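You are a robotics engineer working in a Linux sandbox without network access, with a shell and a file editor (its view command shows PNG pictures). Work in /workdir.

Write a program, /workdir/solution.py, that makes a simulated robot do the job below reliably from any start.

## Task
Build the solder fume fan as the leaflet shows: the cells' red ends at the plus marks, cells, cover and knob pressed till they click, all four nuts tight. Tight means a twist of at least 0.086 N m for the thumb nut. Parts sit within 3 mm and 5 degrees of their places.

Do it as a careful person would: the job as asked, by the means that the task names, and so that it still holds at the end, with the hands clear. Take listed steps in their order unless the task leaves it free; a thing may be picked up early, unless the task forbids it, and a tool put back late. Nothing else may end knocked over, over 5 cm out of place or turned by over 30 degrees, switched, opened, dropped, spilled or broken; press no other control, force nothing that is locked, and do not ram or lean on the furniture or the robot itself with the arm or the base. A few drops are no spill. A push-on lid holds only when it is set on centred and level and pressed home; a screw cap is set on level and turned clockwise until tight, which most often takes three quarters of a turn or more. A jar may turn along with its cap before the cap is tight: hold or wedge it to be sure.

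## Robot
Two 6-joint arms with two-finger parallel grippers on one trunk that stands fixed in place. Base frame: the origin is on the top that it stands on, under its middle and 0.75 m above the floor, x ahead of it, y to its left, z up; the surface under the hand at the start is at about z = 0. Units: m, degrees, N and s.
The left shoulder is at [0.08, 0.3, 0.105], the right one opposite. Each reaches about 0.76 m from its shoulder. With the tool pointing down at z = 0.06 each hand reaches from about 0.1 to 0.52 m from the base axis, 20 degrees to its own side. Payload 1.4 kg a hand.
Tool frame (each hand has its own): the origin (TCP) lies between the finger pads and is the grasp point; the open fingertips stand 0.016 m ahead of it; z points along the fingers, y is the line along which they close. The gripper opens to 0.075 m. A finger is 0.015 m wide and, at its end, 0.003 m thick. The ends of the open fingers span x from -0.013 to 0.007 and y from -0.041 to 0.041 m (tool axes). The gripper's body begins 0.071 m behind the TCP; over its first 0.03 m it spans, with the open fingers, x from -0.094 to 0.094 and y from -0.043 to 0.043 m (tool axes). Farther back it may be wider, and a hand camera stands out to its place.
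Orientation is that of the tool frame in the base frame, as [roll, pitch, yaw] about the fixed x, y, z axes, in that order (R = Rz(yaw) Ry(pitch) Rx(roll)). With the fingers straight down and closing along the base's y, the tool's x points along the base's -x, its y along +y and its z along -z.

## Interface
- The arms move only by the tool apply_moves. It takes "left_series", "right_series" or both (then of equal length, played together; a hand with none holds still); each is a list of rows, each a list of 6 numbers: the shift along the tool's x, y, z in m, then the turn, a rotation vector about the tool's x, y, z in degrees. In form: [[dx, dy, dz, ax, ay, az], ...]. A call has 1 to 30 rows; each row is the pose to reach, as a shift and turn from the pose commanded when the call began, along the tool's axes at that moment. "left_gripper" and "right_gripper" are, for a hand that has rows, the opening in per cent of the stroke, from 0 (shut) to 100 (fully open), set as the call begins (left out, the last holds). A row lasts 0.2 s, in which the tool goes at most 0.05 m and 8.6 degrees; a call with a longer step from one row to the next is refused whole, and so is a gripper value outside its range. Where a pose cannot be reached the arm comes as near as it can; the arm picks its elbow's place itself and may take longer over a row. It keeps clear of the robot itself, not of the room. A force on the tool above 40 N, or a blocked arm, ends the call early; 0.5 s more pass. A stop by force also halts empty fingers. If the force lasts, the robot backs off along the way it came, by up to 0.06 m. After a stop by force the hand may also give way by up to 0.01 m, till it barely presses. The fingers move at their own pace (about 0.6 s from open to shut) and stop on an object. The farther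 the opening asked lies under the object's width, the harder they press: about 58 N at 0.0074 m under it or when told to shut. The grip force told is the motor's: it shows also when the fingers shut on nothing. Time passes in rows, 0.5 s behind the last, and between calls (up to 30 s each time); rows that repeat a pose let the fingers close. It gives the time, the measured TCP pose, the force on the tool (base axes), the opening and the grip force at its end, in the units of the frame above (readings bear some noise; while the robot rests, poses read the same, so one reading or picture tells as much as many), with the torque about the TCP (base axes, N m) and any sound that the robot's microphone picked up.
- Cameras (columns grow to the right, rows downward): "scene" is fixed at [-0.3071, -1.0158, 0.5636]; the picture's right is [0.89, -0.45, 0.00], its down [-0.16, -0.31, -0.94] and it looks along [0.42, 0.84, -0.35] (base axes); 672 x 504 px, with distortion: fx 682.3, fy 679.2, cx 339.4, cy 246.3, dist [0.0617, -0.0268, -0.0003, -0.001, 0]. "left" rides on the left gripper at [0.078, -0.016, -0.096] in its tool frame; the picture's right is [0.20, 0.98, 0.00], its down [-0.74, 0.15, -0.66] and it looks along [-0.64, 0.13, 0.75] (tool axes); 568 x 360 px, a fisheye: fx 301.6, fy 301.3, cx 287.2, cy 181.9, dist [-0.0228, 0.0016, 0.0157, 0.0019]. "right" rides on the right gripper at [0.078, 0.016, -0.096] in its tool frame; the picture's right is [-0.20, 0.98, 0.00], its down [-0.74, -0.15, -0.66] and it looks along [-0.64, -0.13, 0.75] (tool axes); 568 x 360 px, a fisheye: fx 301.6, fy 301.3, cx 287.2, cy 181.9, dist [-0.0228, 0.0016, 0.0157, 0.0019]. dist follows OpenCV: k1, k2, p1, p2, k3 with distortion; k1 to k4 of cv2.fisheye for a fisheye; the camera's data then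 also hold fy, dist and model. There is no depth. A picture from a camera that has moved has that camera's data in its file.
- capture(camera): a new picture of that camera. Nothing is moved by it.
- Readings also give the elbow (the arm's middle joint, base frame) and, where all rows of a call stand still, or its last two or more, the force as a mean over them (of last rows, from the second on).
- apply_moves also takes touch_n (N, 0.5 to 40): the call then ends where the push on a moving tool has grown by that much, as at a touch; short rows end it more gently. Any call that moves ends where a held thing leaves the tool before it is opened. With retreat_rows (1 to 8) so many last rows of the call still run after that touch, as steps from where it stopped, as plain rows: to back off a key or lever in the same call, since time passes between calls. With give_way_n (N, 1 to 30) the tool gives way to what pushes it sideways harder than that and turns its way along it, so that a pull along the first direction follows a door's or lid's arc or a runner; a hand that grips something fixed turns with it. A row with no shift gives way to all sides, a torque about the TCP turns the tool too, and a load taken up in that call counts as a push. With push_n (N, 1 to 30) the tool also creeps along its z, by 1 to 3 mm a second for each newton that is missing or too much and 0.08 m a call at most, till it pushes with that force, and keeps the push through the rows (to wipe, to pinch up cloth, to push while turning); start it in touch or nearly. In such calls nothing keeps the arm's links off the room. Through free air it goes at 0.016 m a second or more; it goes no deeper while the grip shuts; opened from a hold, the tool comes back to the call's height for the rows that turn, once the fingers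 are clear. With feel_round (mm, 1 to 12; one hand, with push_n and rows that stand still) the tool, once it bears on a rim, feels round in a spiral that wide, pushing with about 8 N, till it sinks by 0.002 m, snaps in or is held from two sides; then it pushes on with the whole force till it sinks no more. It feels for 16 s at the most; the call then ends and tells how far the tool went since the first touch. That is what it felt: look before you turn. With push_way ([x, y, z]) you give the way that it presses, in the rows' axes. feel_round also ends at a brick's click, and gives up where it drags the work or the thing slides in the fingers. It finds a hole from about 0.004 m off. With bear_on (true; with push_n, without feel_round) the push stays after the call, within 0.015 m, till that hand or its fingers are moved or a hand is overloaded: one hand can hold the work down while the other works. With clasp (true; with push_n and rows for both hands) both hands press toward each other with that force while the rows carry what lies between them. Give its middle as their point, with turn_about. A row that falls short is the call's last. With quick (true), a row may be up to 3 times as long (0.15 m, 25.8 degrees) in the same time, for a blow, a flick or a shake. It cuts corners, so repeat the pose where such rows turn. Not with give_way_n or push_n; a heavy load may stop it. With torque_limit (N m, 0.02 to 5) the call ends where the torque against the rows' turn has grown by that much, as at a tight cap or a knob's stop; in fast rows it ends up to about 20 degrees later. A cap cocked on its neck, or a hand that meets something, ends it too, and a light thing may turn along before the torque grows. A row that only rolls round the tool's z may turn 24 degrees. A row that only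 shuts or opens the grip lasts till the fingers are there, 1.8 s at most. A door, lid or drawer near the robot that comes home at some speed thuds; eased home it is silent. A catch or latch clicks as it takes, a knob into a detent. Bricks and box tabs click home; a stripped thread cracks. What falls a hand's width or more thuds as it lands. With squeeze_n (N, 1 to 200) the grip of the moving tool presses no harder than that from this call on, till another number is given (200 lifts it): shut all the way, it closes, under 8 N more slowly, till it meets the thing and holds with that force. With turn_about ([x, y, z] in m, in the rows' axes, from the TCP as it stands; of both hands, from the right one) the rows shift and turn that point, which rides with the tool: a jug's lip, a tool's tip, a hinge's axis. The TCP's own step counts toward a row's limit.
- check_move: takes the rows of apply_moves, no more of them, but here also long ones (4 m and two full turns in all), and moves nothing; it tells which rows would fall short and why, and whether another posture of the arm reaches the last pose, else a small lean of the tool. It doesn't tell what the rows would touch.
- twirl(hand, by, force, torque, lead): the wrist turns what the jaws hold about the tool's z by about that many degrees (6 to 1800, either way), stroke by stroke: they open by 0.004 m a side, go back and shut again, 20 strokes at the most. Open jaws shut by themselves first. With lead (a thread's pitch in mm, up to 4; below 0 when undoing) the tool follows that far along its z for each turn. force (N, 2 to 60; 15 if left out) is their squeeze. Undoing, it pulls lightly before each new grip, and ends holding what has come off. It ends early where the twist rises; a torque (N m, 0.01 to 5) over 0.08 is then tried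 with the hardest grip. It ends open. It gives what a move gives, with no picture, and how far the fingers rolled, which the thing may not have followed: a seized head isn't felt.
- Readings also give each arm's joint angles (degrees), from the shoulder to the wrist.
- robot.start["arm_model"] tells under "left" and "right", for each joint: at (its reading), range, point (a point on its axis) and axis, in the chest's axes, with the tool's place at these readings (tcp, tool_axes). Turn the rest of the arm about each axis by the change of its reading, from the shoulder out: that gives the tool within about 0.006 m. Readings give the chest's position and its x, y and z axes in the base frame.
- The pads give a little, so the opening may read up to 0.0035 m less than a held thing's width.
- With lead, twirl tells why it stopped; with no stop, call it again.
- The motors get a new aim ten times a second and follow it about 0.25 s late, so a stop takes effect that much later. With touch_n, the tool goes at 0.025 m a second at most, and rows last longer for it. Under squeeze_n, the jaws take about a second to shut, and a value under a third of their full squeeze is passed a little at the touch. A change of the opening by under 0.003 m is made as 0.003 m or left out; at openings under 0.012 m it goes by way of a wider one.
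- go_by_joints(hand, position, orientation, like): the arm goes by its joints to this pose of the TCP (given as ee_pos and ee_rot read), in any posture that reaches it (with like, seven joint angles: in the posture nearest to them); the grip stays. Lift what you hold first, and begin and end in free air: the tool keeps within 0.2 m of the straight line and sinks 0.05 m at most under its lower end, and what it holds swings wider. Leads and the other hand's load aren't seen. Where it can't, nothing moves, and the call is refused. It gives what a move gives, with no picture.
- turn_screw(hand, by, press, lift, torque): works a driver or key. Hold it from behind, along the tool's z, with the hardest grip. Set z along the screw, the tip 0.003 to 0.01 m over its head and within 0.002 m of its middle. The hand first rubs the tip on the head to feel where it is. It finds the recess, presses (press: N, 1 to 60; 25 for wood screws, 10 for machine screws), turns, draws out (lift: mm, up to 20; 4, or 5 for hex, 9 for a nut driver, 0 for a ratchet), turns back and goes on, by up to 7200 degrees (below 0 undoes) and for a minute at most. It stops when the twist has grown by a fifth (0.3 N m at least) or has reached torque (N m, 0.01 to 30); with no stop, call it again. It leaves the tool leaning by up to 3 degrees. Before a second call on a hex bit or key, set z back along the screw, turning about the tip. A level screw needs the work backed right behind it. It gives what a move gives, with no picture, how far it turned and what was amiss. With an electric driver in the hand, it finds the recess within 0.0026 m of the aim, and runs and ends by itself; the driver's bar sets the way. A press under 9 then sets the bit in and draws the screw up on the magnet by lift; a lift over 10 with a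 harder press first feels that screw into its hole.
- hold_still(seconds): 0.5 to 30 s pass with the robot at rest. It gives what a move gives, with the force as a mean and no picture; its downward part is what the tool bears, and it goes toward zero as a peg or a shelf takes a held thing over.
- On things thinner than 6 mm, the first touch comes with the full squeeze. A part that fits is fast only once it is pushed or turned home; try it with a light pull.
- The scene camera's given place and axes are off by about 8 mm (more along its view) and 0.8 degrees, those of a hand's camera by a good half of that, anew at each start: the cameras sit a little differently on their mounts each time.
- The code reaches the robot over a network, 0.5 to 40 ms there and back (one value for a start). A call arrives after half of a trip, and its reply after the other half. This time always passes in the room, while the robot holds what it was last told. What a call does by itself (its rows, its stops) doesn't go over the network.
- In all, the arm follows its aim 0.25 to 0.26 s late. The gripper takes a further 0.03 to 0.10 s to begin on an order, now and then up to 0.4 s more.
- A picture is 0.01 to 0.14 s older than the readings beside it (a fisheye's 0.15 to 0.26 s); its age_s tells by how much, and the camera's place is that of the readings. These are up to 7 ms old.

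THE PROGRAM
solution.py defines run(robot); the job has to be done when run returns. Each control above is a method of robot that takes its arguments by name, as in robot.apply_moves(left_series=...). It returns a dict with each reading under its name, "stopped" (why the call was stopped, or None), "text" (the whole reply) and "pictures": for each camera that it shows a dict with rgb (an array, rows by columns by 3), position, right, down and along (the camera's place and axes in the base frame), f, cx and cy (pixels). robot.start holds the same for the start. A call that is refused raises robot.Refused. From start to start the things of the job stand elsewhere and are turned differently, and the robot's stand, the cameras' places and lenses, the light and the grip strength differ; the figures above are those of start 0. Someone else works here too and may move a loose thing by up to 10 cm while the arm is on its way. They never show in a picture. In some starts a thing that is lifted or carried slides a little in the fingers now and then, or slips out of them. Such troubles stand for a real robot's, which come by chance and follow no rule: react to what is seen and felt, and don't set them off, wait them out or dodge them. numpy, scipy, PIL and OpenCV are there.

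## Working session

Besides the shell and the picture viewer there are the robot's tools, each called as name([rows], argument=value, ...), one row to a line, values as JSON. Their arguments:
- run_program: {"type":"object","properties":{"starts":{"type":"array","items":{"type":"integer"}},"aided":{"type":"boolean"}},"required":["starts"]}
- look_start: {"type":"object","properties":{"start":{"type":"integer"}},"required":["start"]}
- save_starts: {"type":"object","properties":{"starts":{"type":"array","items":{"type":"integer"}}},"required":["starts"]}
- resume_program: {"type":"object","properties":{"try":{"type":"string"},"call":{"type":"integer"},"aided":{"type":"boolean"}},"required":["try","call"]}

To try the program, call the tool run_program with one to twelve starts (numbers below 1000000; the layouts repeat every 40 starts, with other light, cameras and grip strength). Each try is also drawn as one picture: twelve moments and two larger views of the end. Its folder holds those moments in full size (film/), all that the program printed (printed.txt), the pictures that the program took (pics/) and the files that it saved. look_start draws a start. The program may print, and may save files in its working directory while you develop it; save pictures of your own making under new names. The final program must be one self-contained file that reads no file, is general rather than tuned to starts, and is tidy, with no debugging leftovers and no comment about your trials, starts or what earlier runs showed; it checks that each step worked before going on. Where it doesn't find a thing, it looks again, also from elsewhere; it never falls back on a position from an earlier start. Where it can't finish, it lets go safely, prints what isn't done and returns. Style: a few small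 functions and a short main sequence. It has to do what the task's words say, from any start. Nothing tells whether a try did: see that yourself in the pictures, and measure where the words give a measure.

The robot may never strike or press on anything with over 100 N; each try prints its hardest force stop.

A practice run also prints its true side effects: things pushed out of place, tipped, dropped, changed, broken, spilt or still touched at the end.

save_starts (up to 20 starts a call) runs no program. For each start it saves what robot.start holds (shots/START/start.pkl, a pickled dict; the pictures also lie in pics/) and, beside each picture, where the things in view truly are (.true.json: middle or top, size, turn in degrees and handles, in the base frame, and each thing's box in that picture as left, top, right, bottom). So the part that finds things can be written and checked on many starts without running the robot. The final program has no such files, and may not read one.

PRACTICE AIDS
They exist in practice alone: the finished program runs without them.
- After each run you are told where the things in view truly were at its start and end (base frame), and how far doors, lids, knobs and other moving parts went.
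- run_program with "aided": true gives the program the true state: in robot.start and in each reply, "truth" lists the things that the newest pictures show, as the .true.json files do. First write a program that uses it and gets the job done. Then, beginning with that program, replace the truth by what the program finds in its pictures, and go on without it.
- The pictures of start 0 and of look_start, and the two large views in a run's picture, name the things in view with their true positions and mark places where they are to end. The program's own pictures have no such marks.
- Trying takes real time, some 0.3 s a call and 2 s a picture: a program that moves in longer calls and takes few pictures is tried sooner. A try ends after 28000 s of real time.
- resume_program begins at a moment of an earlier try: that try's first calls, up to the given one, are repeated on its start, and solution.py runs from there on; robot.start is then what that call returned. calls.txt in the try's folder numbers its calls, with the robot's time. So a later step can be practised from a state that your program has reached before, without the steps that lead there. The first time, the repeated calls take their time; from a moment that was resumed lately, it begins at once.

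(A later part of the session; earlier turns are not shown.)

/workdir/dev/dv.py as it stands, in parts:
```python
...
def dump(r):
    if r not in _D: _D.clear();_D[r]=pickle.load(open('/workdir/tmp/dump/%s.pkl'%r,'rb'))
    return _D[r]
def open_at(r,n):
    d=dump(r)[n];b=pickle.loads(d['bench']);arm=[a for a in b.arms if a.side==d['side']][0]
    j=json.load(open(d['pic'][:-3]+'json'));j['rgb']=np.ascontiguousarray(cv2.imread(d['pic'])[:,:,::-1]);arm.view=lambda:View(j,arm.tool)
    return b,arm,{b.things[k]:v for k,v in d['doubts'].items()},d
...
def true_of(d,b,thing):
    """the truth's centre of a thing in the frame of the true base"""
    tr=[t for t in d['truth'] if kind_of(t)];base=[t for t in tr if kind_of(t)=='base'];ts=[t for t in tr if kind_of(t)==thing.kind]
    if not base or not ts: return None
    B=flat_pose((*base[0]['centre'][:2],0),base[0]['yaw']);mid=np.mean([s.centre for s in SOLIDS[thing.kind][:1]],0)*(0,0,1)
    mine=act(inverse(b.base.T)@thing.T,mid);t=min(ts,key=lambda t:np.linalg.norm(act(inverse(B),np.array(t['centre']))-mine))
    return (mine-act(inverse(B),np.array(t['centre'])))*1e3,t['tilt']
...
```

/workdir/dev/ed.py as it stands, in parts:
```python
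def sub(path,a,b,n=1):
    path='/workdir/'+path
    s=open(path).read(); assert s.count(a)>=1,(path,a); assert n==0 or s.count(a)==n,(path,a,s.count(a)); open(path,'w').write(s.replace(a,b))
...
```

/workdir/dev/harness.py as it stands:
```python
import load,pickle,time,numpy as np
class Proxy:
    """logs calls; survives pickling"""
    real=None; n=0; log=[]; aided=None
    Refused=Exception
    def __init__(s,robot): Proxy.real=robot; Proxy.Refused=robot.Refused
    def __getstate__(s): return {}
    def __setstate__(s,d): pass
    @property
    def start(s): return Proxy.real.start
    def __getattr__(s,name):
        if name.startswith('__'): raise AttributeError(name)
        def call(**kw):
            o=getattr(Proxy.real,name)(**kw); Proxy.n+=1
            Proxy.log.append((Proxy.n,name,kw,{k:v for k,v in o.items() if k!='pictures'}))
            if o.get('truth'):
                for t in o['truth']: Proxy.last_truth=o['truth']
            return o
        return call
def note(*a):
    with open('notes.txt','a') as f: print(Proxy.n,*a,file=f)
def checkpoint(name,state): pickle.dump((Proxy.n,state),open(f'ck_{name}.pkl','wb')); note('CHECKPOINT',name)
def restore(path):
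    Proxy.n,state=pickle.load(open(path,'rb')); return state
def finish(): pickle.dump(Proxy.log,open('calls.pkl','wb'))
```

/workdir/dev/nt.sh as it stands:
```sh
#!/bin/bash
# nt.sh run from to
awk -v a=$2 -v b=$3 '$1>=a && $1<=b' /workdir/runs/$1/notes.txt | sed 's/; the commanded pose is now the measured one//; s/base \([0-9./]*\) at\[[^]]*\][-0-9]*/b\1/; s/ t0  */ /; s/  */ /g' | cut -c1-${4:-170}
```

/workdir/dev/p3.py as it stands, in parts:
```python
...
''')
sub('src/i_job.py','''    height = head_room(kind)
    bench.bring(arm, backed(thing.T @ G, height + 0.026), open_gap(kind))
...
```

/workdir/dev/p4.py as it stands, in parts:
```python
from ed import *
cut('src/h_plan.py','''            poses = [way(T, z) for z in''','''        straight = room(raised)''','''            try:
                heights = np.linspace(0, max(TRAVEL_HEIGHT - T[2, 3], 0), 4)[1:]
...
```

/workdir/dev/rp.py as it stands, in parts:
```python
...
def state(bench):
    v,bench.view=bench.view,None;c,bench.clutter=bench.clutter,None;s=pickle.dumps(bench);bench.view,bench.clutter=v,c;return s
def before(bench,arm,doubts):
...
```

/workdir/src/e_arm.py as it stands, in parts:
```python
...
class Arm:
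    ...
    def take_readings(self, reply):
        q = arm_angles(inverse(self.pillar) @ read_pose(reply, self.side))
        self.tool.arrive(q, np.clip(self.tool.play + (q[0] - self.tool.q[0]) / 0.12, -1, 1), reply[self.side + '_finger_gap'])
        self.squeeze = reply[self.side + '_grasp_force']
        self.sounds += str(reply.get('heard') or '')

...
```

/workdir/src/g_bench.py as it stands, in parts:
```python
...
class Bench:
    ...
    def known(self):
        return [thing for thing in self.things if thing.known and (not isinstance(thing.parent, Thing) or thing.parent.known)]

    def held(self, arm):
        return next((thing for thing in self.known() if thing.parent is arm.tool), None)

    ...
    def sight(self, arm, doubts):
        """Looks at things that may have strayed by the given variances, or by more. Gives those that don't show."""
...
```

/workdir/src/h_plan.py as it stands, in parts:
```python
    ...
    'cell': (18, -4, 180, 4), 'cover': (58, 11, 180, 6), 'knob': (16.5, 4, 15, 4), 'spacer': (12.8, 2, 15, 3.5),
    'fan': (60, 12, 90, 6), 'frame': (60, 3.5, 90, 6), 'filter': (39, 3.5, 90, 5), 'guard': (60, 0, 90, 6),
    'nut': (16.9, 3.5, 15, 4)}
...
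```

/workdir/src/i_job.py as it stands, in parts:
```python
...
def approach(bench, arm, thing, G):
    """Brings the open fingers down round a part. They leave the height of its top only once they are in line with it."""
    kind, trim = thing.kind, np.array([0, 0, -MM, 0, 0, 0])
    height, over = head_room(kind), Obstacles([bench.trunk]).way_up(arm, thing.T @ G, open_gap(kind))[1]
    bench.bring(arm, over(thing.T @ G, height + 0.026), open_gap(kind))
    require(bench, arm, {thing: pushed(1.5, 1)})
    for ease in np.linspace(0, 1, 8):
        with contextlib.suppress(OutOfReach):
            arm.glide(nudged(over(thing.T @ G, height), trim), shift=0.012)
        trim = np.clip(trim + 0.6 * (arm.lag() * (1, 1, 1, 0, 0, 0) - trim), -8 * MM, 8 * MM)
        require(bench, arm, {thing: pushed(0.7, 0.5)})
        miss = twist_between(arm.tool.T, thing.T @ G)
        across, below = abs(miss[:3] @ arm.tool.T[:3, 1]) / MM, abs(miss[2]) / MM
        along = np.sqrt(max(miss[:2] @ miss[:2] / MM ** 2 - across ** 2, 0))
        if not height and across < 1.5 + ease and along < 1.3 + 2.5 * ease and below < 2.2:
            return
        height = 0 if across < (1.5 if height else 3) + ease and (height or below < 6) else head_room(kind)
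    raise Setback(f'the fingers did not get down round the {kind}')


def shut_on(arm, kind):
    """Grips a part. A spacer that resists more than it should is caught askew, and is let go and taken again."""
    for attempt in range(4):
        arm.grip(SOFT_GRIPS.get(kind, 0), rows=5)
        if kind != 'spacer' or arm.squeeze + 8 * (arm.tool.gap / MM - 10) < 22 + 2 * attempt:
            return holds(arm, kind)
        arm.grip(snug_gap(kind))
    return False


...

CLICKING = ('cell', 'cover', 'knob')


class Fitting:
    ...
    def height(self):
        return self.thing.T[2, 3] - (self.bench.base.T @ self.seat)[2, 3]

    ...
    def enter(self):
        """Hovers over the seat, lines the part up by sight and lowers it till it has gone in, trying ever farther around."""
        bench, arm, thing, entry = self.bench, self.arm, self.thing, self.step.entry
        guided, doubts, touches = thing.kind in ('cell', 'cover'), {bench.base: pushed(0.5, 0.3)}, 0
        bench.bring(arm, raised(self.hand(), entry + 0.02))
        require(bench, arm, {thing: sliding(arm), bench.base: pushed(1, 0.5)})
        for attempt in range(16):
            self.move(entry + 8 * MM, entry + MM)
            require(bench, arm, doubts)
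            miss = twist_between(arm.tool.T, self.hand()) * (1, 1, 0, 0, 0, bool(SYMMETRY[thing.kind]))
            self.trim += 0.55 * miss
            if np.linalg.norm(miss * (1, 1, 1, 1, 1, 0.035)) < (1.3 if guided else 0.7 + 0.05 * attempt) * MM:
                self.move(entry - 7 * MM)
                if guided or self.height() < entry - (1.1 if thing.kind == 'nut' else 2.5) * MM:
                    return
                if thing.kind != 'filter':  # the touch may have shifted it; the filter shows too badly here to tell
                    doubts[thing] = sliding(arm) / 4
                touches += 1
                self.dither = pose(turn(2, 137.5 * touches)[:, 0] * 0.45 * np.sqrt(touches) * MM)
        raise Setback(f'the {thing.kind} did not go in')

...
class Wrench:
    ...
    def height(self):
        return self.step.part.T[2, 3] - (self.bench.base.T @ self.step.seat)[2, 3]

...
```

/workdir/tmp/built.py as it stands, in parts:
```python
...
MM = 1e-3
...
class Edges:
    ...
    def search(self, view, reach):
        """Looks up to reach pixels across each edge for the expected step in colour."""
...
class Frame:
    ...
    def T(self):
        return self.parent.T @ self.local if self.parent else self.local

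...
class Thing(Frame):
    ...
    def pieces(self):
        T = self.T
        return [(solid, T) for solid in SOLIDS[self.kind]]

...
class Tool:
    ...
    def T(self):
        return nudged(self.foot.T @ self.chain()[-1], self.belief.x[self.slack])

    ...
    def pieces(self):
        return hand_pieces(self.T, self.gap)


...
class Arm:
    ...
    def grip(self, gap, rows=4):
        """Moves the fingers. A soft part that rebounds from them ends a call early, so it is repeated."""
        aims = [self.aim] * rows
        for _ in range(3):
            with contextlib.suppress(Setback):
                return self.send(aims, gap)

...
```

```bash
cd /workdir && cat tmp/rp.log; dev/nt.sh 031_start10 203 232 175; python - <<'E'
import glob,re
rows=[]
for f in sorted(glob.glob('/workdir/runs/029*/notes.txt')+glob.glob('/workdir/runs/03*/notes.txt')):
    L=open(f).read().split('\n')
    for i,l in enumerate(L):
        m=re.search(r'^(\d+) t\d+ +grip 9.2 -> ([\d.]+) (\d+)N',l)
        if m:
            hs=[];end=''
            for k in L[i+1:]:
                if 'STEP' in k or 'grip 9.2' in k: break
                if '!!' in k: end='!';break
                e=re.search(r'move 50.0 h ([\d.]+)',k)
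                if e: hs.append(float(e[1]))
            rows.append((int(m[3]),float(m[2]),len(hs),end,f.split('/')[-2][:3]))
import itertools
for k,g in itertools.groupby(sorted(rows),key=lambda r:r[0]): print(k,' '.join('%.1f:%d%s'%r[1:4] for r in g))
E
```

```text
203 t344 move 32.0 h 33.3 [0.4, -0.5, 0.7] gap 11.8
204 t346 move 14.0 h 15.0 [-0.4, 0.1, -0.2] gap 11.8
205 t348 move -4.0 h -0.6 [0.2, 0.3, 2.9] gap 11.8
206 t349 move -2.6 h -0.4 [-0.5, 1.1, 1.5] gap 11.8
207 t350 grip 17.8 -> 17.8 0N
209 finish l f0.67 b0.86/393 spacer 0.83/36 on[ 16.9 -17.1 16.2] y-165 t0.5 
209 STEP 7 spacer cpu 64 rss 297
209 choose left at[ 73.8 149.8 0.1]-2 lean 0 head -77 ideal 0.7
212 approach l f0.98 spacer 0.00/0 at[ 73.9 149.9 0.1]-2 LOST miss[2.2 -0.1 -36.9|0.2 -0.2 -0.2] trim[0.0 0.0 -1.0
212 !! Setback: the spacer is not where it should be. @try_step,mount,pick,approach,require
212 find spacer
215 inspect [ 74. 150. 0.] True
215 found spacer at[44.7 78.7 -0. ]-0
215 choose left at[44.7 78.7 -0. ]-0 lean 0 head -45 ideal 0.7
221 t398 !! Setback: no way leads to a pose. @try_step,mount,pick,approach,bring,travel
221 t398 choose right at[44.7 78.7 -0. ]-0 lean 0 head 135 ideal 0.7
225 approach r f0.83 spacer 0.98/47 at[44.7 78.5 0. ]0 miss[-0.2 -0.4 -38.7|-0.3 -0.0 0.4] trim[0.0 0.0 -1.0
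227 approach r f0.74 spacer 0.96/50 at[44.8 78.4 0. ]-0 miss[-0.1 0.1 -10.7|-0.4 0.0 -0.3] trim[0.0 0.4 -1.0
229 approach r f0.70 spacer 0.96/50 at[44.9 78.4 0. ]-0 miss[0.2 0.3 1.2|-0.1 0.2 0.2] trim[0.2 0.6 -0.4
231 t420 grip 9.2 -> 10.7 10N
232 pick r f0.56 spacer 0.92/31 in[0.1 -0.0 -0.1|0.0 -0.6 0.0] 
8 10.4:1 10.5:1 10.6:1 10.7:1
9 10.4:1 10.4:1 10.4:2 10.5:0! 10.5:1 10.5:1 10.5:1 10.5:1 10.5:1 10.5:1 10.6:1 10.6:2 10.7:1 10.7:3 10.8:1 10.8:1 10.8:1 10.9:1 10.9:1
10 10.4:1 10.4:4 10.5:1 10.5:1 10.5:1 10.5:1 10.5:2 10.5:2 10.7:0! 10.7:1 10.7:1 10.7:1 10.7:7 10.8:4 10.9:1 10.9:1 10.9:1 11.1:1
11 10.4:1 10.4:1 10.4:1 10.4:2 10.5:1 10.6:1 10.6:1 10.9:1 10.9:1
12 10.4:1 10.5:2 10.6:1 10.7:1 10.7:1
13 10.2:1 10.4:1 10.4:1
14 10.4:1 10.4:6 10.5:1 10.5:1 10.6:1
15 10.2:1 11.2:0!
16 9.9:1 11.3:0
17 9.6:1 9.7:1 10.0:2 10.1:1 10.2:1
18 9.5:1 9.5:1 9.7:0! 9.7:1 9.7:1
19 9.5:1 9.5:1 10.0:1 11.2:2
20 9.9:11!
21 9.7:1
22 10.4:8!
25 10.8:11! 11.1:9!
46 8.3:0!
49 7.8:0!
50 8.2:0! 8.4:0!
```

```bash
cd /workdir/dev && sleep 120; cat ../tmp/rp.log; cat > t_fil4.py <<'E'
from dv import *
import re
for r in sys.argv[1:]:
    L=open('/workdir/runs/%s/notes.txt'%r).read().split('\n');log=pickle.load(open('/workdir/runs/%s/calls.pkl'%r,'rb'));out=[]
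    for l in L:
        if 'grip 36.0 -> 38' in l: out.append('|')
        m=re.search(r'^(\d+) t\d+ +move 3.0 h ([\d.]+)',l)
        if m and int(m[1])-1 in dump(r) and 'filter' in [t.kind for t in pickle.loads(dump(r)[int(m[1])-1]['bench']).known() if isinstance(t.parent,Tool)]:
            n=int(m[1]);b,arm,db,d=open_at(r,n-1);b.sight(arm,db);th=b.held(arm);tr=true_of(d,b,th) if d['truth'] else None
            arm.take_readings(log[n-1][3]);tip=min(act(T,s.points)[:,2].min() for s,T in arm.tool.pieces())
            out.append('%s/%.1f%s'%(m[2],(tip-b.base.T[2,3])*1e3-62,'(%.0f,%.0f,%.0f)'%tuple(tr[0]) if tr and out[-1]=='|' else ''))
    print(r,*out,flush=True)
E
(python t_fil4.py 029_start4 029_start6 029_start7 029_start8 029_start9 030_start16 > ../tmp/o1 & python t_fil4.py 031_start3 031_start16 031_start14 031_start10; wait; cat ../tmp/o1)
```

```text
/workdir/runs/031_start16 238
/workdir/runs/031_start3 315Traceback (most recent call last):
  File "/workdir/dev/t_fil4.py", line 9, in <module>
    n=int(m[1]);b,arm,db,d=open_at(r,n-1);b.sight(arm,db);th=b.held(arm);tr=true_of(d,b,th) if d['truth'] else None
                                          ~~~~~~~^^^^^^^^
  File "/workdir/src/g_bench.py", line 101, in sight
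    self.look(arm)
    ~~~~~~~~~^^^^^
  File "/workdir/src/g_bench.py", line 84, in look
    self.map_clutter(self.view)
    ~~~~~~~~~~~~~~~~^^^^^^^^^^^
  File "/workdir/src/g_bench.py", line 94, in map_clutter
    self.seen += weight
    ^^^^^^^^^
AttributeError: 'Bench' object has no attribute 'seen'. Did you mean: 'seek'?
Traceback (most recent call last):
  File "/workdir/dev/t_fil4.py", line 9, in <module>
    n=int(m[1]);b,arm,db,d=open_at(r,n-1);b.sight(arm,db);th=b.held(arm);tr=true_of(d,b,th) if d['truth'] else None
                                          ~~~~~~~^^^^^^^^
  File "/workdir/src/g_bench.py", line 101, in sight
    self.look(arm)
    ~~~~~~~~~^^^^^
  File "/workdir/src/g_bench.py", line 84, in look
    self.map_clutter(self.view)
    ~~~~~~~~~~~~~~~~^^^^^^^^^^^
  File "/workdir/src/g_bench.py", line 95, in map_clutter
    self.clutter += weight * (1 - likeness(shades, 'table') - self.clutter) / (self.seen + 0.03)
                              ~~~~~~~~~~~~~~~~~~~~~~~~~~~~~~^~~~~~~~~~~~~~
TypeError: unsupported operand type(s) for -: 'float' and 'NoneType'
```

```bash
cd /workdir/dev && sed -i 's/^_D={}/_D={};Bench.map_clutter=lambda *a:0/' dv.py && sed -i 's/c,bench.clutter=bench.clutter,None;s=pickle.dumps(bench);bench.view,bench.clutter=v,c;return s/c,e=bench.clutter,bench.seen;bench.clutter=bench.seen=None;s=pickle.dumps(bench);bench.view,bench.clutter,bench.seen=v,c,e;return s/' rp.py; cat ../tmp/rp.log;(python t_fil4.py 029_start4 029_start6 029_start7 029_start8 029_start9 030_start16 > ../tmp/o1 & python t_fil4.py 031_start3 031_start16; wait; cat ../tmp/o1)
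```

```text
/workdir/runs/031_start16 238
/workdir/runs/031_start3 315
031_start3 | 8.0/1.6(1,-0,-0) 8.2/1.6 8.0/1.4 9.4/2.7 8.1/1.4 8.2/1.4 9.7/2.9 8.0/1.3 9.4/2.7 9.6/2.7 8.7/1.9 | 8.3/1.7(0,1,-0) 8.4/1.6 8.4/1.7 8.9/2.2 8.7/1.9 8.7/1.9 8.7/1.8 8.5/1.6 9.6/2.6 9.1/2.1 8.5/1.6 9.2/2.2 | 8.2/1.6(2,-0,-0) 10.3/3.4 10.0/3.1 10.6/3.7 8.3/1.4 10.0/2.9 10.8/3.8 8.3/1.4 10.4/3.5 10.2/2.9 8.7/1.6 | 7.8/1.6(0,-0,0) 7.8/1.6 7.7/1.5 8.1/1.8 7.8/1.5 7.7/1.4 10.1/3.7 8.1/1.6 10.1/3.6 9.5/3.0 8.3/1.8 10.2/3.6 | 7.9/1.5(0,-1,-1) 8.1/1.7 8.2/1.6 9.9/3.3 8.3/1.8 9.6/2.9 9.5/2.8 8.3/1.6 9.6/2.9 9.8/3.1 | 7.3/1.4(1,-0,-0)
029_start4 | 11.8/2.5(3,-1,2) 11.5/2.2 11.3/2.0 11.3/1.9 11.4/2.0 11.6/2.2 11.5/2.1 11.4/1.9 11.5/2.0 11.4/2.0 | 6.8/1.3(-0,-0,0)
029_start6 | 9.2/1.2(1,-0,-0) 9.2/1.0 9.7/1.5 9.5/1.1 9.6/1.0 9.8/1.2 9.5/0.9 9.7/1.0 9.7/1.1 | 6.6/1.3(0,-0,-1)
029_start7 | 8.6/1.1(0,0,0) 8.6/1.0 8.6/0.9 8.6/0.9 | 7.6/0.8(0,-1,-0) 7.7/0.8 7.9/0.9 8.0/1.0 | 8.3/0.9(1,0,0) 8.3/0.8 8.2/0.7 8.4/0.8 8.4/0.8 | 9.4/1.0(0,0,-1) 9.4/0.7 9.7/1.0 9.7/0.9 9.9/1.0 | 8.5/0.8(0,0,-0) 8.7/0.9 8.7/0.8 8.9/0.9 8.9/1.0 8.7/0.6 | 6.8/0.6(0,-0,0)
029_start8 | 10.0/1.4(-1,0,0) 9.7/1.1 9.7/1.2 10.0/1.5 9.9/1.3 10.0/1.4 9.8/1.1 10.1/1.5 10.0/1.4 6.4/1.4
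029_start9 | 8.4/1.6(0,-0,-1) 8.3/1.5 8.5/1.7 8.3/1.5 8.4/1.6 8.3/1.4 8.7/1.7 8.6/1.6 | 7.4/1.8(0,-1,-0)
030_start16 | 9.3/1.3(-0,-0,-0) 9.2/1.2 9.4/1.4 9.4/1.4 9.3/1.2 9.7/1.5 9.5/1.3 | 7.5/1.2(0,-0,-1)Traceback (most recent call last):
  File "/workdir/dev/t_fil4.py", line 11, in <module>
    out.append('%s/%.1f%s'%(m[2],(tip-b.base.T[2,3])*1e3-62,'(%.0f,%.0f,%.0f)'%tuple(tr[0]) if tr and out[-1]=='|' else ''))
                                                                                                      ~~~^^^^
IndexError: list index out of range
```

```bash
cd /workdir/dev && cat > p5.py <<'E'
from ed import *
sub('src/h_plan.py',"'filter': (39, 3.5, 90, 5)","'filter': (39, 5, 90, 5)")
sub('src/i_job.py',"self.height() < entry - (1.1 if thing.kind == 'nut' else 2.5) * MM:","self.height() < entry - ENTERED.get(thing.kind, 2.5) * MM:")
sub('src/i_job.py',"CLICKING = ('cell', 'cover', 'knob')\n","CLICKING = ('cell', 'cover', 'knob')\nENTERED = {'nut': 1.1, 'filter': 1.8}  # mm; a thread, or the fingers on the frame's rim, let these sink only a little\n")
sub('src/i_job.py',"arm.squeeze + 8 * (arm.tool.gap / MM - 10) < 22 + 2 * attempt:","arm.squeeze < 14.5 + 1.5 * attempt:")
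sub('src/i_job.py',"for attempt in range(4):\n        arm.grip(SOFT","for attempt in range(5):\n        arm.grip(SOFT")
sub('src/i_job.py','is caught askew, and is let go and taken again.','is askew or has its hole squashed, and is taken anew.')
sub('src/i_job.py',"across, below = abs(miss[:3] @ arm.tool.T[:3, 1]) / MM, abs(miss[2]) / MM","across, above = abs(miss[:3] @ arm.tool.T[:3, 1]) / MM, -miss[2] / MM")
sub('src/i_job.py',"and below < 2.2:","and -1.2 - ease < above < 2.2:")
sub('src/i_job.py',"(height or below < 6)","(height or above < 6)")
E
python p5.py && cd .. && dev/build.sh tmp/built.py && dev/mk.sh; cat tmp/rp.log; pgrep -f rp.py
```

```text
1658 tmp/built.py
/workdir/tmp/snap_26194721
/workdir/runs/031_start16 238
/workdir/runs/031_start3 315
/workdir/runs/031_start14 180
9241
9401
```

run_program(starts=[17,19,20,21,22,23,25,26,27,28], aided=true)

```text
start 17: the program ran to its end; ended at 1217 s after 623 calls; force stops 0; side effects: none; picture: runs/032_start17/film.png
truly, at the start (base frame, m): fume fan base middle [0.262, 0.061, 0.037], turned -95.0 degrees; rubber spacer middle [0.178, 0.031, 0.005], turned 131.0 degrees; rubber spacer middle [0.352, 0.024, 0.005], turned -155.0 degrees; rubber spacer middle [0.173, 0.116, 0.005], turned -114.0 degrees; rubber spacer middle [0.427, -0.161, 0.005], turned 118.0 degrees; square fan middle [0.465, 0.167, 0.013], turned -90.0 degrees; filter frame middle [0.451, 0.008, 0.006], turned -120.0 degrees; carbon filter middle [0.213, -0.149, 0.005], turned 40.0 degrees; fan guard middle [0.364, 0.118, 0.016], turned -92.0 degrees; round cell middle [0.349, 0.217, 0.014], turned -92.0 degrees; round cell middle [0.387, 0.216, 0.014], turned 88.0 degrees; thumb nut middle [0.19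, 0.196, 0.006], turned 157.0 degrees; thumb nut middle [0.078, 0.154, 0.006], turned -9.0 degrees; thumb nut middle [0.177, 0.155, 0.006], turned 38.0 degrees; thumb nut middle [0.241, 0.19, 0.006], turned -79.0 degrees; cell cover middle [0.394, -0.086, 0.012], turned -1.0 degrees
truly, at the end (base frame, m): fume fan base middle [0.262, 0.058, 0.037], turned -95.0 degrees; rubber spacer middle [0.289, -0.011, 0.02], turned 64.0 degrees; rubber spacer middle [0.239, -0.007, 0.02], turned 126.0 degrees; square fan middle [0.266, 0.016, 0.037], turned -95.0 degrees; filter frame middle [0.266, 0.016, 0.056], turned -95.0 degrees; carbon filter middle [0.265, 0.017, 0.057], turned -5.0 degrees; fan guard middle [0.266, 0.016, 0.064], turned 175.0 degrees; thumb nut middle [0.239, -0.007, 0.073], turned 76.0 degrees; thumb nut middle [0.289, -0.011, 0.073], turned -6.0 degrees; thumb nut middle [0.294, 0.039, 0.073], turned -41.0 degrees; thumb nut middle [0.244, 0.043, 0.073], turned -178.0 degrees; cell cover middle [0.274, 0.098, 0.028], turned 85.0 degrees; speed knob middle [0.228, 0.057, 0.026], turned 129.0 degrees; arcade stick case middle [0.277, 0.415, 0.042], turned -90.0 degrees; green t-shirt middle [0.326, -0.295, 0.024], its own corners (two of the hem, then the upper outer ends) [[0.319, -0.265, 0.001], [0.307, -0.287, 0.001], [0.35, -0.344, 0.001], [0.246, -0.278, 0.007]], the middle of its top edge [0.387, -0.294, 0.01], 23% lying open; blue arcade button middle [0.409, 0.353, 0.016], turned -90.0 degrees
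623 The fume fan is built.

start 19: the program ran to its end; ended at 1267 s after 664 calls; force stops 0; side effects: none; picture: runs/032_start19/film.png
truly, at the start (base frame, m): fume fan base middle [0.25, 0.024, 0.037], turned -97.0 degrees; rubber spacer middle [0.134, 0.123, 0.005], turned 52.0 degrees; rubber spacer middle [0.115, 0.077, 0.005], turned 4.0 degrees; rubber spacer middle [0.166, -0.024, 0.005], turned 89.0 degrees; rubber spacer middle [0.18, -0.244, 0.005], turned 179.0 degrees; square fan middle [0.464, 0.033, 0.013], turned -173.0 degrees; filter frame middle [0.453, -0.152, 0.006], turned -54.0 degrees; carbon filter middle [0.114, -0.054, 0.005], turned -38.0 degrees; fan guard middle [0.365, 0.073, 0.016], turned -90.0 degrees; round cell middle [0.304, 0.191, 0.009], turned 90.0 degrees; round cell middle [0.384, 0.171, 0.014], turned 90.0 degrees; thumb nut middle [0.248, 0.21, 0.006], turned -38.0 degrees; thumb nut middle [0.116, 0.039, 0.006], turned -128.0 degrees; thumb nut middle [0.26, 0.144, 0.006], turned 130.0 degrees; thumb nut middle [0.196, 0.141, 0.006], turned -134.0 degrees; cell cover middle [0.36, -0.13, 0.012], turned 95.0 degrees
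truly, at the end (base frame, m): fume fan base middle [0.25, 0.025, 0.037], turned -99.0 degrees; rubber spacer middle [0.272, -0.046, 0.02], turned 20.0 degrees; rubber spacer middle [0.223, -0.038, 0.02], turned 103.0 degrees; square fan middle [0.251, -0.018, 0.037], turned 81.0 degrees; filter frame middle [0.251, -0.017, 0.056], turned -98.0 degrees; carbon filter middle [0.252, -0.017, 0.057], turned -8.0 degrees; fan guard middle [0.251, -0.018, 0.064], turned -98.0 degrees; thumb nut middle [0.23, 0.011, 0.073], turned -81.0 degrees; thumb nut middle [0.272, -0.046, 0.073], turned 156.0 degrees; thumb nut middle [0.223, -0.039, 0.073], turned 46.0 degrees; thumb nut middle [0.28, 0.003, 0.073], turned 149.0 degrees; cell cover middle [0.263, 0.063, 0.028], turned 81.0 degrees; speed knob middle [0.215, 0.026, 0.026], turned 131.0 degrees; arcade stick case middle [0.277, 0.365, 0.042], turned -90.0 degrees; green t-shirt middle [0.326, -0.345, 0.024], its own corners (two of the hem, then the upper outer ends) [[0.319, -0.315, 0.001], [0.307, -0.337, 0.001], [0.35, -0.394, 0.001], [0.246, -0.328, 0.007]], the middle of its top edge [0.387, -0.344, 0.01], 23% lying open; yellow arcade button middle [0.409, 0.361, 0.016], turned 95.0 degrees
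664 The fume fan is built.

start 20: the program ran to its end; ended at 1330 s after 691 calls; force stops 0; side effects: none; picture: runs/032_start20/film.png
truly, at the start (base frame, m): fume fan base middle [0.181, -0.095, 0.037], turned 132.0 degrees; rubber spacer middle [0.4, -0.279, 0.005], turned -10.0 degrees; rubber spacer middle [0.445, -0.317, 0.005], turned -7.0 degrees; rubber spacer middle [0.323, -0.193, 0.005], turned -96.0 degrees; square fan middle [0.463, 0.021, 0.013], turned -69.0 degrees; filter frame middle [0.481, -0.099, 0.006], turned 175.0 degrees; carbon filter middle [0.11, 0.067, 0.005], turned 131.0 degrees; fan guard middle [0.365, -0.027, 0.016], turned -90.0 degrees; round cell middle [0.346, 0.071, 0.014], turned -90.0 degrees; round cell middle [0.384, 0.071, 0.014], turned 90.0 degrees; thumb nut middle [0.3, 0.047, 0.006], turned -81.0 degrees; thumb nut middle [0.304, -0.075, 0.006], turned -124.0 degrees; thumb nut middle [0.249, 0.09, 0.006], turned 150.0 degrees; thumb nut middle [0.239, 0.024, 0.006], turned 132.0 degrees; cell cover middle [0.229, -0.269, 0.012], turned 67.0 degrees; speed knob middle [0.389, -0.182, 0.008], turned 71.0 degrees
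truly, at the end (base frame, m): fume fan base middle [0.176, -0.091, 0.037], turned 132.0 degrees; rubber spacer middle [0.139, -0.101, 0.02], turned 115.0 degrees; rubber spacer middle [0.106, -0.063, 0.02], turned -12.0 degrees; square fan middle [0.142, -0.065, 0.037], turned -49.0 degrees; filter frame middle [0.142, -0.065, 0.056], turned -139.0 degrees; carbon filter middle [0.142, -0.065, 0.057], turned 131.0 degrees; fan guard middle [0.142, -0.065, 0.064], turned -49.0 degrees; thumb nut middle [0.177, -0.067, 0.073], turned -152.0 degrees; thumb nut middle [0.14, -0.1, 0.073], turned -106.0 degrees; thumb nut middle [0.144, -0.03, 0.073], turned 114.0 degrees; thumb nut middle [0.107, -0.063, 0.073], turned 136.0 degrees; cell cover middle [0.196, -0.127, 0.028], turned -48.0 degrees; speed knob middle [0.198, -0.066, 0.026], turned 97.0 degrees; green t-shirt middle [0.326, -0.445, 0.024], its own corners (two of the hem, then the upper outer ends) [[0.319, -0.415, 0.001], [0.307, -0.437, 0.001], [0.35, -0.494, 0.001], [0.246, -0.428, 0.007]], the middle of its top edge [0.387, -0.444, 0.01], 23% lying open; arcade stick case middle [0.277, 0.265, 0.042], turned -90.0 degrees; blue arcade button middle [0.409, 0.377, 0.016], turned 169.0 degrees
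691 The fume fan is built.

start 21: the program ran to its end; ended at 1344 s after 699 calls; force stops 0; side effects: none; picture: runs/032_start21/film.png
truly, at the start (base frame, m): fume fan base middle [0.263, -0.012, 0.037], turned -88.0 degrees; rubber spacer middle [0.44, -0.121, 0.005], turned -133.0 degrees; rubber spacer middle [0.488, -0.004, 0.005], turned -136.0 degrees; rubber spacer middle [0.143, -0.014, 0.005], turned -136.0 degrees; rubber spacer middle [0.066, -0.16, 0.005], turned 37.0 degrees; square fan middle [0.472, 0.112, 0.013], turned -68.0 degrees; filter frame middle [0.473, -0.204, 0.006], turned -100.0 degrees; carbon filter middle [0.379, -0.042, 0.005], turned 15.0 degrees; fan guard middle [0.365, 0.073, 0.016], turned -90.0 degrees; round cell middle [0.346, 0.171, 0.014], turned -90.0 degrees; round cell middle [0.384, 0.171, 0.014], turned 90.0 degrees; thumb nut middle [0.211, 0.187, 0.006], turned 90.0 degrees; thumb nut middle [0.105, 0.021, 0.006], turned 48.0 degrees; thumb nut middle [0.289, 0.191, 0.006], turned -23.0 degrees; thumb nut middle [0.29, 0.116, 0.006], turned -103.0 degrees; cell cover middle [0.366, -0.176, 0.012], turned -80.0 degrees
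truly, at the end (base frame, m): fume fan base middle [0.264, -0.016, 0.037], turned -87.0 degrees; rubber spacer middle [0.248, -0.034, 0.02], turned 114.0 degrees; rubber spacer middle [0.25, -0.084, 0.02], turned -147.0 degrees; rubber spacer middle [0.3, -0.082, 0.02], turned 174.0 degrees; rubber spacer middle [0.298, -0.031, 0.02], turned -56.0 degrees; square fan middle [0.274, -0.058, 0.037], turned -87.0 degrees; filter frame middle [0.274, -0.058, 0.056], turned -177.0 degrees; carbon filter middle [0.274, -0.058, 0.057], turned 92.0 degrees; fan guard middle [0.274, -0.058, 0.064], turned -177.0 degrees; thumb nut middle [0.25, -0.084, 0.073], turned 57.0 degrees; thumb nut middle [0.3, -0.081, 0.073], turned -31.0 degrees; thumb nut middle [0.298, -0.032, 0.073], turned -121.0 degrees; thumb nut middle [0.248, -0.034, 0.073], turned -172.0 degrees; cell cover middle [0.27, 0.024, 0.028], turned -87.0 degrees; speed knob middle [0.23, -0.022, 0.026], turned -148.0 degrees; arcade stick case middle [0.277, 0.365, 0.042], turned -90.0 degrees
699 The fume fan is built.

start 22: the program ran to its end; ended at 1304 s after 657 calls; force stops 0; side effects: none; picture: runs/032_start22/film.png
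truly, at the start (base frame, m): fume fan base middle [0.245, -0.009, 0.037], turned -96.0 degrees; rubber spacer middle [0.2, -0.186, 0.005], turned 28.0 degrees; rubber spacer middle [0.157, -0.145, 0.005], turned 5.0 degrees; rubber spacer middle [0.285, 0.127, 0.005], turned 104.0 degrees; rubber spacer middle [0.123, -0.042, 0.005], turned 130.0 degrees; square fan middle [0.476, 0.097, 0.013], turned 35.0 degrees; filter frame middle [0.476, -0.179, 0.006], turned 92.0 degrees; carbon filter middle [0.305, -0.133, 0.005], turned -85.0 degrees; fan guard middle [0.379, 0.065, 0.016], turned -90.0 degrees; round cell middle [0.36, 0.163, 0.014], turned -90.0 degrees; round cell middle [0.398, 0.163, 0.014], turned 90.0 degrees; thumb nut middle [0.079, 0.167, 0.006], turned -52.0 degrees; thumb nut middle [0.109, 0.028, 0.006], turned -68.0 degrees; thumb nut middle [0.145, 0.115, 0.006], turned -38.0 degrees; thumb nut middle [0.27, 0.174, 0.006], turned 53.0 degrees; cell cover middle [0.384, -0.161, 0.012], turned -98.0 degrees
truly, at the end (base frame, m): fume fan base middle [0.246, -0.009, 0.037], turned -98.0 degrees; rubber spacer middle [0.22, -0.073, 0.02], turned 90.0 degrees; rubber spacer middle [0.269, -0.08, 0.02], turned 84.0 degrees; square fan middle [0.248, -0.052, 0.037], turned -8.0 degrees; filter frame middle [0.248, -0.052, 0.056], turned 172.0 degrees; carbon filter middle [0.249, -0.052, 0.057], turned -8.0 degrees; fan guard middle [0.248, -0.052, 0.064], turned 172.0 degrees; thumb nut middle [0.227, -0.024, 0.073], turned -172.0 degrees; thumb nut middle [0.276, -0.031, 0.073], turned -177.0 degrees; thumb nut middle [0.269, -0.08, 0.073], turned -102.0 degrees; thumb nut middle [0.22, -0.073, 0.073], turned -26.0 degrees; cell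 cover middle [0.259, 0.029, 0.028], turned -98.0 degrees; speed knob middle [0.211, -0.009, 0.026], turned 155.0 degrees; arcade stick case middle [0.277, 0.365, 0.042], turned -90.0 degrees; green t-shirt middle [0.326, -0.345, 0.024], its own corners (two of the hem, then the upper outer ends) [[0.319, -0.315, 0.001], [0.307, -0.337, 0.001], [0.35, -0.394, 0.001], [0.246, -0.328, 0.007]], the middle of its top edge [0.387, -0.344, 0.01], 23% lying open; yellow arcade button middle [0.409, 0.361, 0.016], turned 95.0 degrees
657 The fume fan is built.

start 23: the program ran to its end; ended at 1218 s after 667 calls; force stops 10, the hardest at 44 N; side effects: none; picture: runs/032_start23/film.png
truly, at the start (base frame, m): fume fan base middle [0.252, 0.05, 0.037], turned -90.0 degrees; rubber spacer middle [0.084, 0.033, 0.005], turned -33.0 degrees; rubber spacer middle [0.166, -0.078, 0.005], turned -87.0 degrees; rubber spacer middle [0.122, 0.148, 0.005], turned 102.0 degrees; rubber spacer middle [0.341, -0.026, 0.005], turned 133.0 degrees; square fan middle [0.484, 0.15, 0.013], turned -77.0 degrees; filter frame middle [0.431, -0.203, 0.006], turned -62.0 degrees; carbon filter middle [0.139, 0.047, 0.005], turned 29.0 degrees; fan guard middle [0.379, 0.107, 0.016], turned -91.0 degrees; round cell middle [0.362, 0.206, 0.014], turned -91.0 degrees; round cell middle [0.4, 0.205, 0.014], turned 89.0 degrees; thumb nut middle [0.134, 0.321, 0.006], turned -54.0 degrees; thumb nut middle [0.31, 0.167, 0.006], turned 156.0 degrees; thumb nut middle [0.262, 0.239, 0.006], turned -153.0 degrees; thumb nut middle [0.216, 0.194, 0.006], turned -127.0 degrees; cell cover middle [0.266, -0.113, 0.012], turned -106.0 degrees
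truly, at the end (base frame, m): fume fan base middle [0.251, 0.049, 0.037], turned -91.0 degrees; rubber spacer middle [0.232, -0.018, 0.02], turned -26.0 degrees; square fan middle [0.258, 0.007, 0.037], turned -91.0 degrees; filter frame middle [0.258, 0.007, 0.056], turned -1.0 degrees; carbon filter middle [0.257, 0.007, 0.057], turned -1.0 degrees; fan guard middle [0.258, 0.007, 0.064], turned 179.0 degrees; thumb nut middle [0.134, 0.321, 0.006], turned -54.0 degrees; thumb nut middle [0.234, 0.032, 0.073], turned 94.0 degrees; thumb nut middle [0.284, 0.031, 0.073], turned 84.0 degrees; thumb nut middle [0.283, -0.019, 0.073], turned 123.0 degrees; cell cover middle [0.259, 0.088, 0.028], turned -91.0 degrees; speed knob middle [0.217, 0.045, 0.026], turned -151.0 degrees; arcade stick case middle [0.277, 0.415, 0.042], turned -90.0 degrees; green t-shirt middle [0.326, -0.295, 0.024], its own corners (two of the hem, then the upper outer ends) [[0.319, -0.265, 0.001], [0.307, -0.287, 0.001], [0.35, -0.344, 0.001], [0.246, -0.278, 0.007]], the middle of its top edge [0.387, -0.294, 0.01], 23% lying open; blue arcade button middle [0.409, 0.353, 0.016], turned -90.0 degrees; yellow arcade button middle [0.409, 0.411, 0.016], turned 95.0 degrees
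138 Setback: the spacer is not where it should be.
236 Setback: the fingers did not get down round the spacer.
573 Setback: the left hand was stopped (stopped in row 5 (left hand): the force on the tool passed its limit at 44 N (the readings are from after the stop); the commanded pose is now the measured one).
579 Setback: the left hand was stopped (stopped in row 4 (left hand): the force on the tool passed its limit at 40 N (the readings are from after the stop); the commanded pose is now the measured one).
585 Setback: the left hand was stopped (stopped in row 5 (left hand): the force on the tool passed its limit at 44 N (the readings are from after the stop); the commanded pose is now the measured one).
591 Setback: the left hand was stopped (stopped in row 5 (left hand): the force on the tool passed its limit at 40 N (the readings are from after the stop); the commanded pose is now the measured one).
610 Setback: the fingers did not get down round the nut.
629 Setback: the fingers did not get down round the nut.
635 Setback: the left hand was stopped (stopped in row 5 (left hand): the force on the tool passed its limit at 40 N (the readings are from after the stop); the commanded pose is now the measured one).
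641 Setback: the left hand was stopped (stopped in row 5 (left hand): the force on the tool passed its limit at 43 N (the readings are from after the stop); the commanded pose is now the measured one).
647 Setback: the left hand was stopped (stopped in row 5 (left hand): the force on the tool passed its limit at 40 N (the readings are from after the stop); the commanded pose is now the measured one).
653 Setback: the left hand was stopped (stopped in row 5 (left hand): the force on the tool passed its limit at 40 N (the readings are from after the stop); the commanded pose is now the measured one).
659 Setback: the left hand was stopped (stopped in row 5 (left hand): the force on the tool passed its limit at 40 N (the readings are from after the stop); the commanded pose is now the measured one).
665 Setback: the left hand was stopped (stopped in row 5 (left hand): the force on the tool passed its limit at 42 N (the readings are from after the stop); the commanded pose is now the measured one).
665 Giving up: the nut could not be fitted.
667 Not done: nut.

start 25: the program ran to its end; ended at 1269 s after 674 calls; force stops 0; side effects: none; picture: runs/032_start25/film.png
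truly, at the start (base frame, m): fume fan base middle [0.26, -0.001, 0.037], turned -89.0 degrees; rubber spacer middle [0.065, -0.07, 0.005], turned 150.0 degrees; rubber spacer middle [0.173, 0.075, 0.005], turned 146.0 degrees; rubber spacer middle [0.177, -0.031, 0.005], turned 46.0 degrees; rubber spacer middle [0.492, -0.104, 0.005], turned -87.0 degrees; square fan middle [0.454, 0.108, 0.013], turned -110.0 degrees; filter frame middle [0.459, 0.013, 0.006], turned -96.0 degrees; carbon filter middle [0.373, -0.041, 0.005], turned -102.0 degrees; fan guard middle [0.367, 0.056, 0.016], turned -89.0 degrees; round cell middle [0.317, 0.192, 0.009], turned -99.0 degrees; round cell middle [0.385, 0.154, 0.014], turned 91.0 degrees; thumb nut middle [0.185, 0.118, 0.006], turned -64.0 degrees; thumb nut middle [0.234, 0.134, 0.006], turned -153.0 degrees; thumb nut middle [0.187, 0.193, 0.006], turned -110.0 degrees; thumb nut middle [0.235, 0.17, 0.006], turned -93.0 degrees; cell cover middle [0.337, -0.15, 0.012], turned -172.0 degrees
truly, at the end (base frame, m): fume fan base middle [0.255, -0.001, 0.037], turned -91.0 degrees; rubber spacer middle [0.288, -0.068, 0.02], turned 83.0 degrees; rubber spacer middle [0.237, -0.068, 0.02], turned -115.0 degrees; square fan middle [0.262, -0.043, 0.037], turned 179.0 degrees; filter frame middle [0.262, -0.043, 0.056], turned 179.0 degrees; carbon filter middle [0.262, -0.042, 0.057], turned 179.0 degrees; fan guard middle [0.262, -0.043, 0.064], turned 179.0 degrees; thumb nut middle [0.287, -0.069, 0.073], turned -126.0 degrees; thumb nut middle [0.288, -0.019, 0.073], turned 145.0 degrees; thumb nut middle [0.238, -0.018, 0.073], turned -154.0 degrees; thumb nut middle [0.237, -0.068, 0.073], turned -145.0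 degrees; cell cover middle [0.264, 0.039, 0.028], turned -91.0 degrees; speed knob middle [0.221, -0.005, 0.026], turned 39.0 degrees; arcade stick case middle [0.277, 0.365, 0.042], turned -90.0 degrees; green t-shirt middle [0.326, -0.345, 0.024], its own corners (two of the hem, then the upper outer ends) [[0.319, -0.315, 0.001], [0.307, -0.337, 0.001], [0.35, -0.394, 0.001], [0.246, -0.328, 0.007]], the middle of its top edge [0.387, -0.344, 0.01], 23% lying open; yellow arcade button middle [0.409, 0.361, 0.016], turned 95.0 degrees
42 Setback: the cell is not where it should be.
78 Setback: the cell needs another grip.
674 The fume fan is built.

start 26: the program ran to its end; ended at 1274 s after 688 calls; force stops 0; side effects: none; picture: runs/032_start26/film.png
truly, at the start (base frame, m): fume fan base middle [0.195, -0.032, 0.037], turned 20.0 degrees; rubber spacer middle [0.178, -0.142, 0.005], turned 97.0 degrees; rubber spacer middle [0.449, -0.18, 0.005], turned 47.0 degrees; rubber spacer middle [0.475, -0.139, 0.005], turned 32.0 degrees; rubber spacer middle [0.313, -0.048, 0.005], turned 120.0 degrees; square fan middle [0.448, 0.082, 0.013], turned -89.0 degrees; filter frame middle [0.472, -0.038, 0.006], turned -104.0 degrees; carbon filter middle [0.333, -0.097, 0.005], turned 83.0 degrees; fan guard middle [0.365, 0.023, 0.016], turned -90.0 degrees; round cell middle [0.346, 0.121, 0.014], turned -90.0 degrees; round cell middle [0.384, 0.121, 0.014], turned 90.0 degrees; thumb nut middle [0.225, 0.066, 0.006], turned 114.0 degrees; thumb nut middle [0.132, 0.088, 0.006], turned -145.0 degrees; thumb nut middle [0.163, 0.147, 0.006], turned -162.0 degrees; thumb nut middle [0.252, 0.119, 0.006], turned -16.0 degrees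; cell cover middle [0.305, -0.197, 0.012], turned 146.0 degrees
truly, at the end (base frame, m): fume fan base middle [0.198, -0.032, 0.037], turned 17.0 degrees; rubber spacer middle [0.219, -0.043, 0.02], turned 40.0 degrees; rubber spacer middle [0.267, -0.028, 0.02], turned 10.0 degrees; square fan middle [0.235, -0.012, 0.037], turned 17.0 degrees; filter frame middle [0.236, -0.011, 0.056], turned -163.0 degrees; carbon filter middle [0.235, -0.011, 0.057], turned 107.0 degrees; fan guard middle [0.235, -0.012, 0.064], turned -162.0 degrees; thumb nut middle [0.219, -0.043, 0.073], turned 37.0 degrees; thumb nut middle [0.204, 0.005, 0.073], turned -145.0 degrees; thumb nut middle [0.252, 0.02, 0.073], turned 131.0 degrees; thumb nut middle [0.267, -0.028, 0.073], turned -48.0 degrees; cell cover middle [0.157, -0.036, 0.028], turned -163.0 degrees; speed knob middle [0.212, -0.063, 0.026], turned -124.0 degrees; arcade stick case middle [0.277, 0.315, 0.042], turned -90.0 degrees; green t-shirt middle [0.326, -0.395, 0.024], its own corners (two of the hem, then the upper outer ends) [[0.319, -0.365, 0.001], [0.307, -0.387, 0.001], [0.35, -0.444, 0.001], [0.246, -0.378, 0.007]], the middle of its top edge [0.387, -0.394, 0.01], 23% lying open; green arcade button middle [0.409, 0.369, 0.016], turned 21.0 degrees
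113 Setback: the knob is not where it should be.
688 The fume fan is built.

start 27: the program ran to its end; ended at 1375 s after 746 calls; force stops 0; side effects: none; picture: runs/032_start27/film.png
truly, at the start (base frame, m): fume fan base middle [0.207, 0.066, 0.037], turned -89.0 degrees; rubber spacer middle [0.089, 0.06, 0.005], turned -58.0 degrees; rubber spacer middle [0.126, 0.081, 0.005], turned 89.0 degrees; rubber spacer middle [0.436, 0.058, 0.005], turned -109.0 degrees; rubber spacer middle [0.142, -0.048, 0.005], turned -98.0 degrees; square fan middle [0.424, 0.178, 0.013], turned -95.0 degrees; filter frame middle [0.311, 0.039, 0.006], turned -77.0 degrees; carbon filter middle [0.101, -0.144, 0.005], turned -36.0 degrees; fan guard middle [0.315, 0.123, 0.016], turned -90.0 degrees; round cell middle [0.242, 0.262, 0.009], turned 65.0 degrees; round cell middle [0.334, 0.221, 0.014], turned 90.0 degrees; thumb nut middle [0.051, 0.15, 0.006], turned -30.0 degrees; thumb nut middle [0.169, 0.196, 0.006], turned -117.0 degrees; thumb nut middle [0.118, 0.187, 0.006], turned -94.0 degrees; thumb nut middle [0.226, 0.175, 0.006], turned -50.0 degrees; cell cover middle [0.419, -0.116, 0.012], turned 68.0 degrees
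truly, at the end (base frame, m): fume fan base middle [0.206, 0.067, 0.037], turned -89.0 degrees; rubber spacer middle [0.24, 0.0, 0.02], turned -130.0 degrees; rubber spacer middle [0.189, 0.05, 0.02], turned -66.0 degrees; rubber spacer middle [0.19, 0.0, 0.02], turned -85.0 degrees; square fan middle [0.215, 0.025, 0.037], turned -89.0 degrees; filter frame middle [0.215, 0.025, 0.056], turned 1.0 degrees; carbon filter middle [0.215, 0.025, 0.057], turned 1.0 degrees; fan guard middle [0.215, 0.025, 0.064], turned -179.0 degrees; thumb nut middle [0.24, 0.0, 0.073], turned -19.0 degrees; thumb nut middle [0.189, 0.049, 0.073], turned 140.0 degrees; thumb nut middle [0.19, -0.001, 0.073], turned -43.0 degrees; thumb nut middle [0.239, 0.05, 0.073], turned 138.0 degrees; cell cover middle [0.214, 0.107, 0.028], turned 90.0 degrees; speed knob middle [0.172, 0.062, 0.026], turned -105.0 degrees; arcade stick case middle [0.227, 0.415, 0.042], turned -90.0 degrees; green t-shirt middle [0.276, -0.295, 0.024], its own corners (two of the hem, then the upper outer ends) [[0.269, -0.265, 0.001], [0.257, -0.287, 0.001], [0.3, -0.344, 0.001], [0.196, -0.278, 0.007]], the middle of its top edge [0.337, -0.294, 0.01], 23% lying open
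54 Setback: the fingers did not get down round the cell.
79 Setback: the cell is not where it should be.
101 Setback: the fingers did not get down round the cell.
120 Setback: the fingers did not get down round the cell.
124 Setback: the cell is not where it should be.
137 Setback: the cell needs another grip.
746 The fume fan is built.

start 28: the program ran to its end; ended at 1309 s after 679 calls; force stops 0; side effects: none; picture: runs/032_start28/film.png
truly, at the start (base frame, m): fume fan base middle [0.23, 0.015, 0.037], turned -98.0 degrees; rubber spacer middle [0.279, 0.127, 0.005], turned -163.0 degrees; rubber spacer middle [0.145, 0.023, 0.005], turned 88.0 degrees; rubber spacer middle [0.224, 0.204, 0.005], turned 149.0 degrees; rubber spacer middle [0.119, -0.142, 0.005], turned 153.0 degrees; square fan middle [0.457, 0.135, 0.013], turned -85.0 degrees; filter frame middle [0.458, 0.02, 0.006], turned -99.0 degrees; carbon filter middle [0.444, -0.067, 0.005], turned -168.0 degrees; fan guard middle [0.342, 0.088, 0.016], turned -92.0 degrees; round cell middle [0.326, 0.187, 0.014], turned -92.0 degrees; round cell middle [0.364, 0.186, 0.014], turned 88.0 degrees; thumb nut middle [0.153, 0.19, 0.006], turned 16.0 degrees; thumb nut middle [0.096, 0.11, 0.006], turned -10.0 degrees; thumb nut middle [0.188, 0.256, 0.006], turned 20.0 degrees; thumb nut middle [0.182, 0.144, 0.006], turned -118.0 degrees; cell cover middle [0.366, -0.102, 0.012], turned -93.0 degrees
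truly, at the end (base frame, m): fume fan base middle [0.227, 0.012, 0.037], turned -99.0 degrees; rubber spacer middle [0.2, -0.051, 0.02], turned 154.0 degrees; rubber spacer middle [0.249, -0.058, 0.02], turned 47.0 degrees; square fan middle [0.229, -0.03, 0.037], turned -99.0 degrees; filter frame middle [0.228, -0.03, 0.056], turned -99.0 degrees; carbon filter middle [0.229, -0.029, 0.057], turned -99.0 degrees; fan guard middle [0.228, -0.03, 0.064], turned 171.0 degrees; thumb nut middle [0.208, -0.002, 0.073], turned -24.0 degrees; thumb nut middle [0.25, -0.059, 0.073], turned -105.0 degrees; thumb nut middle [0.2, -0.051, 0.073], turned -171.0 degrees; thumb nut middle [0.257, -0.009, 0.073], turned 163.0 degrees; cell cover middle [0.241, 0.051, 0.028], turned -99.0 degrees; speed knob middle [0.193, 0.014, 0.026], turned 163.0 degrees; arcade stick case middle [0.277, 0.415, 0.042], turned -90.0 degrees; green t-shirt middle [0.326, -0.295, 0.024], its own corners (two of the hem, then the upper outer ends) [[0.319, -0.265, 0.001], [0.307, -0.287, 0.001], [0.35, -0.344, 0.001], [0.246, -0.278, 0.007]], the middle of its top edge [0.387, -0.294, 0.01], 23% lying open; blue arcade button middle [0.409, 0.353, 0.016], turned -90.0 degrees
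679 The fume fan is built.
```

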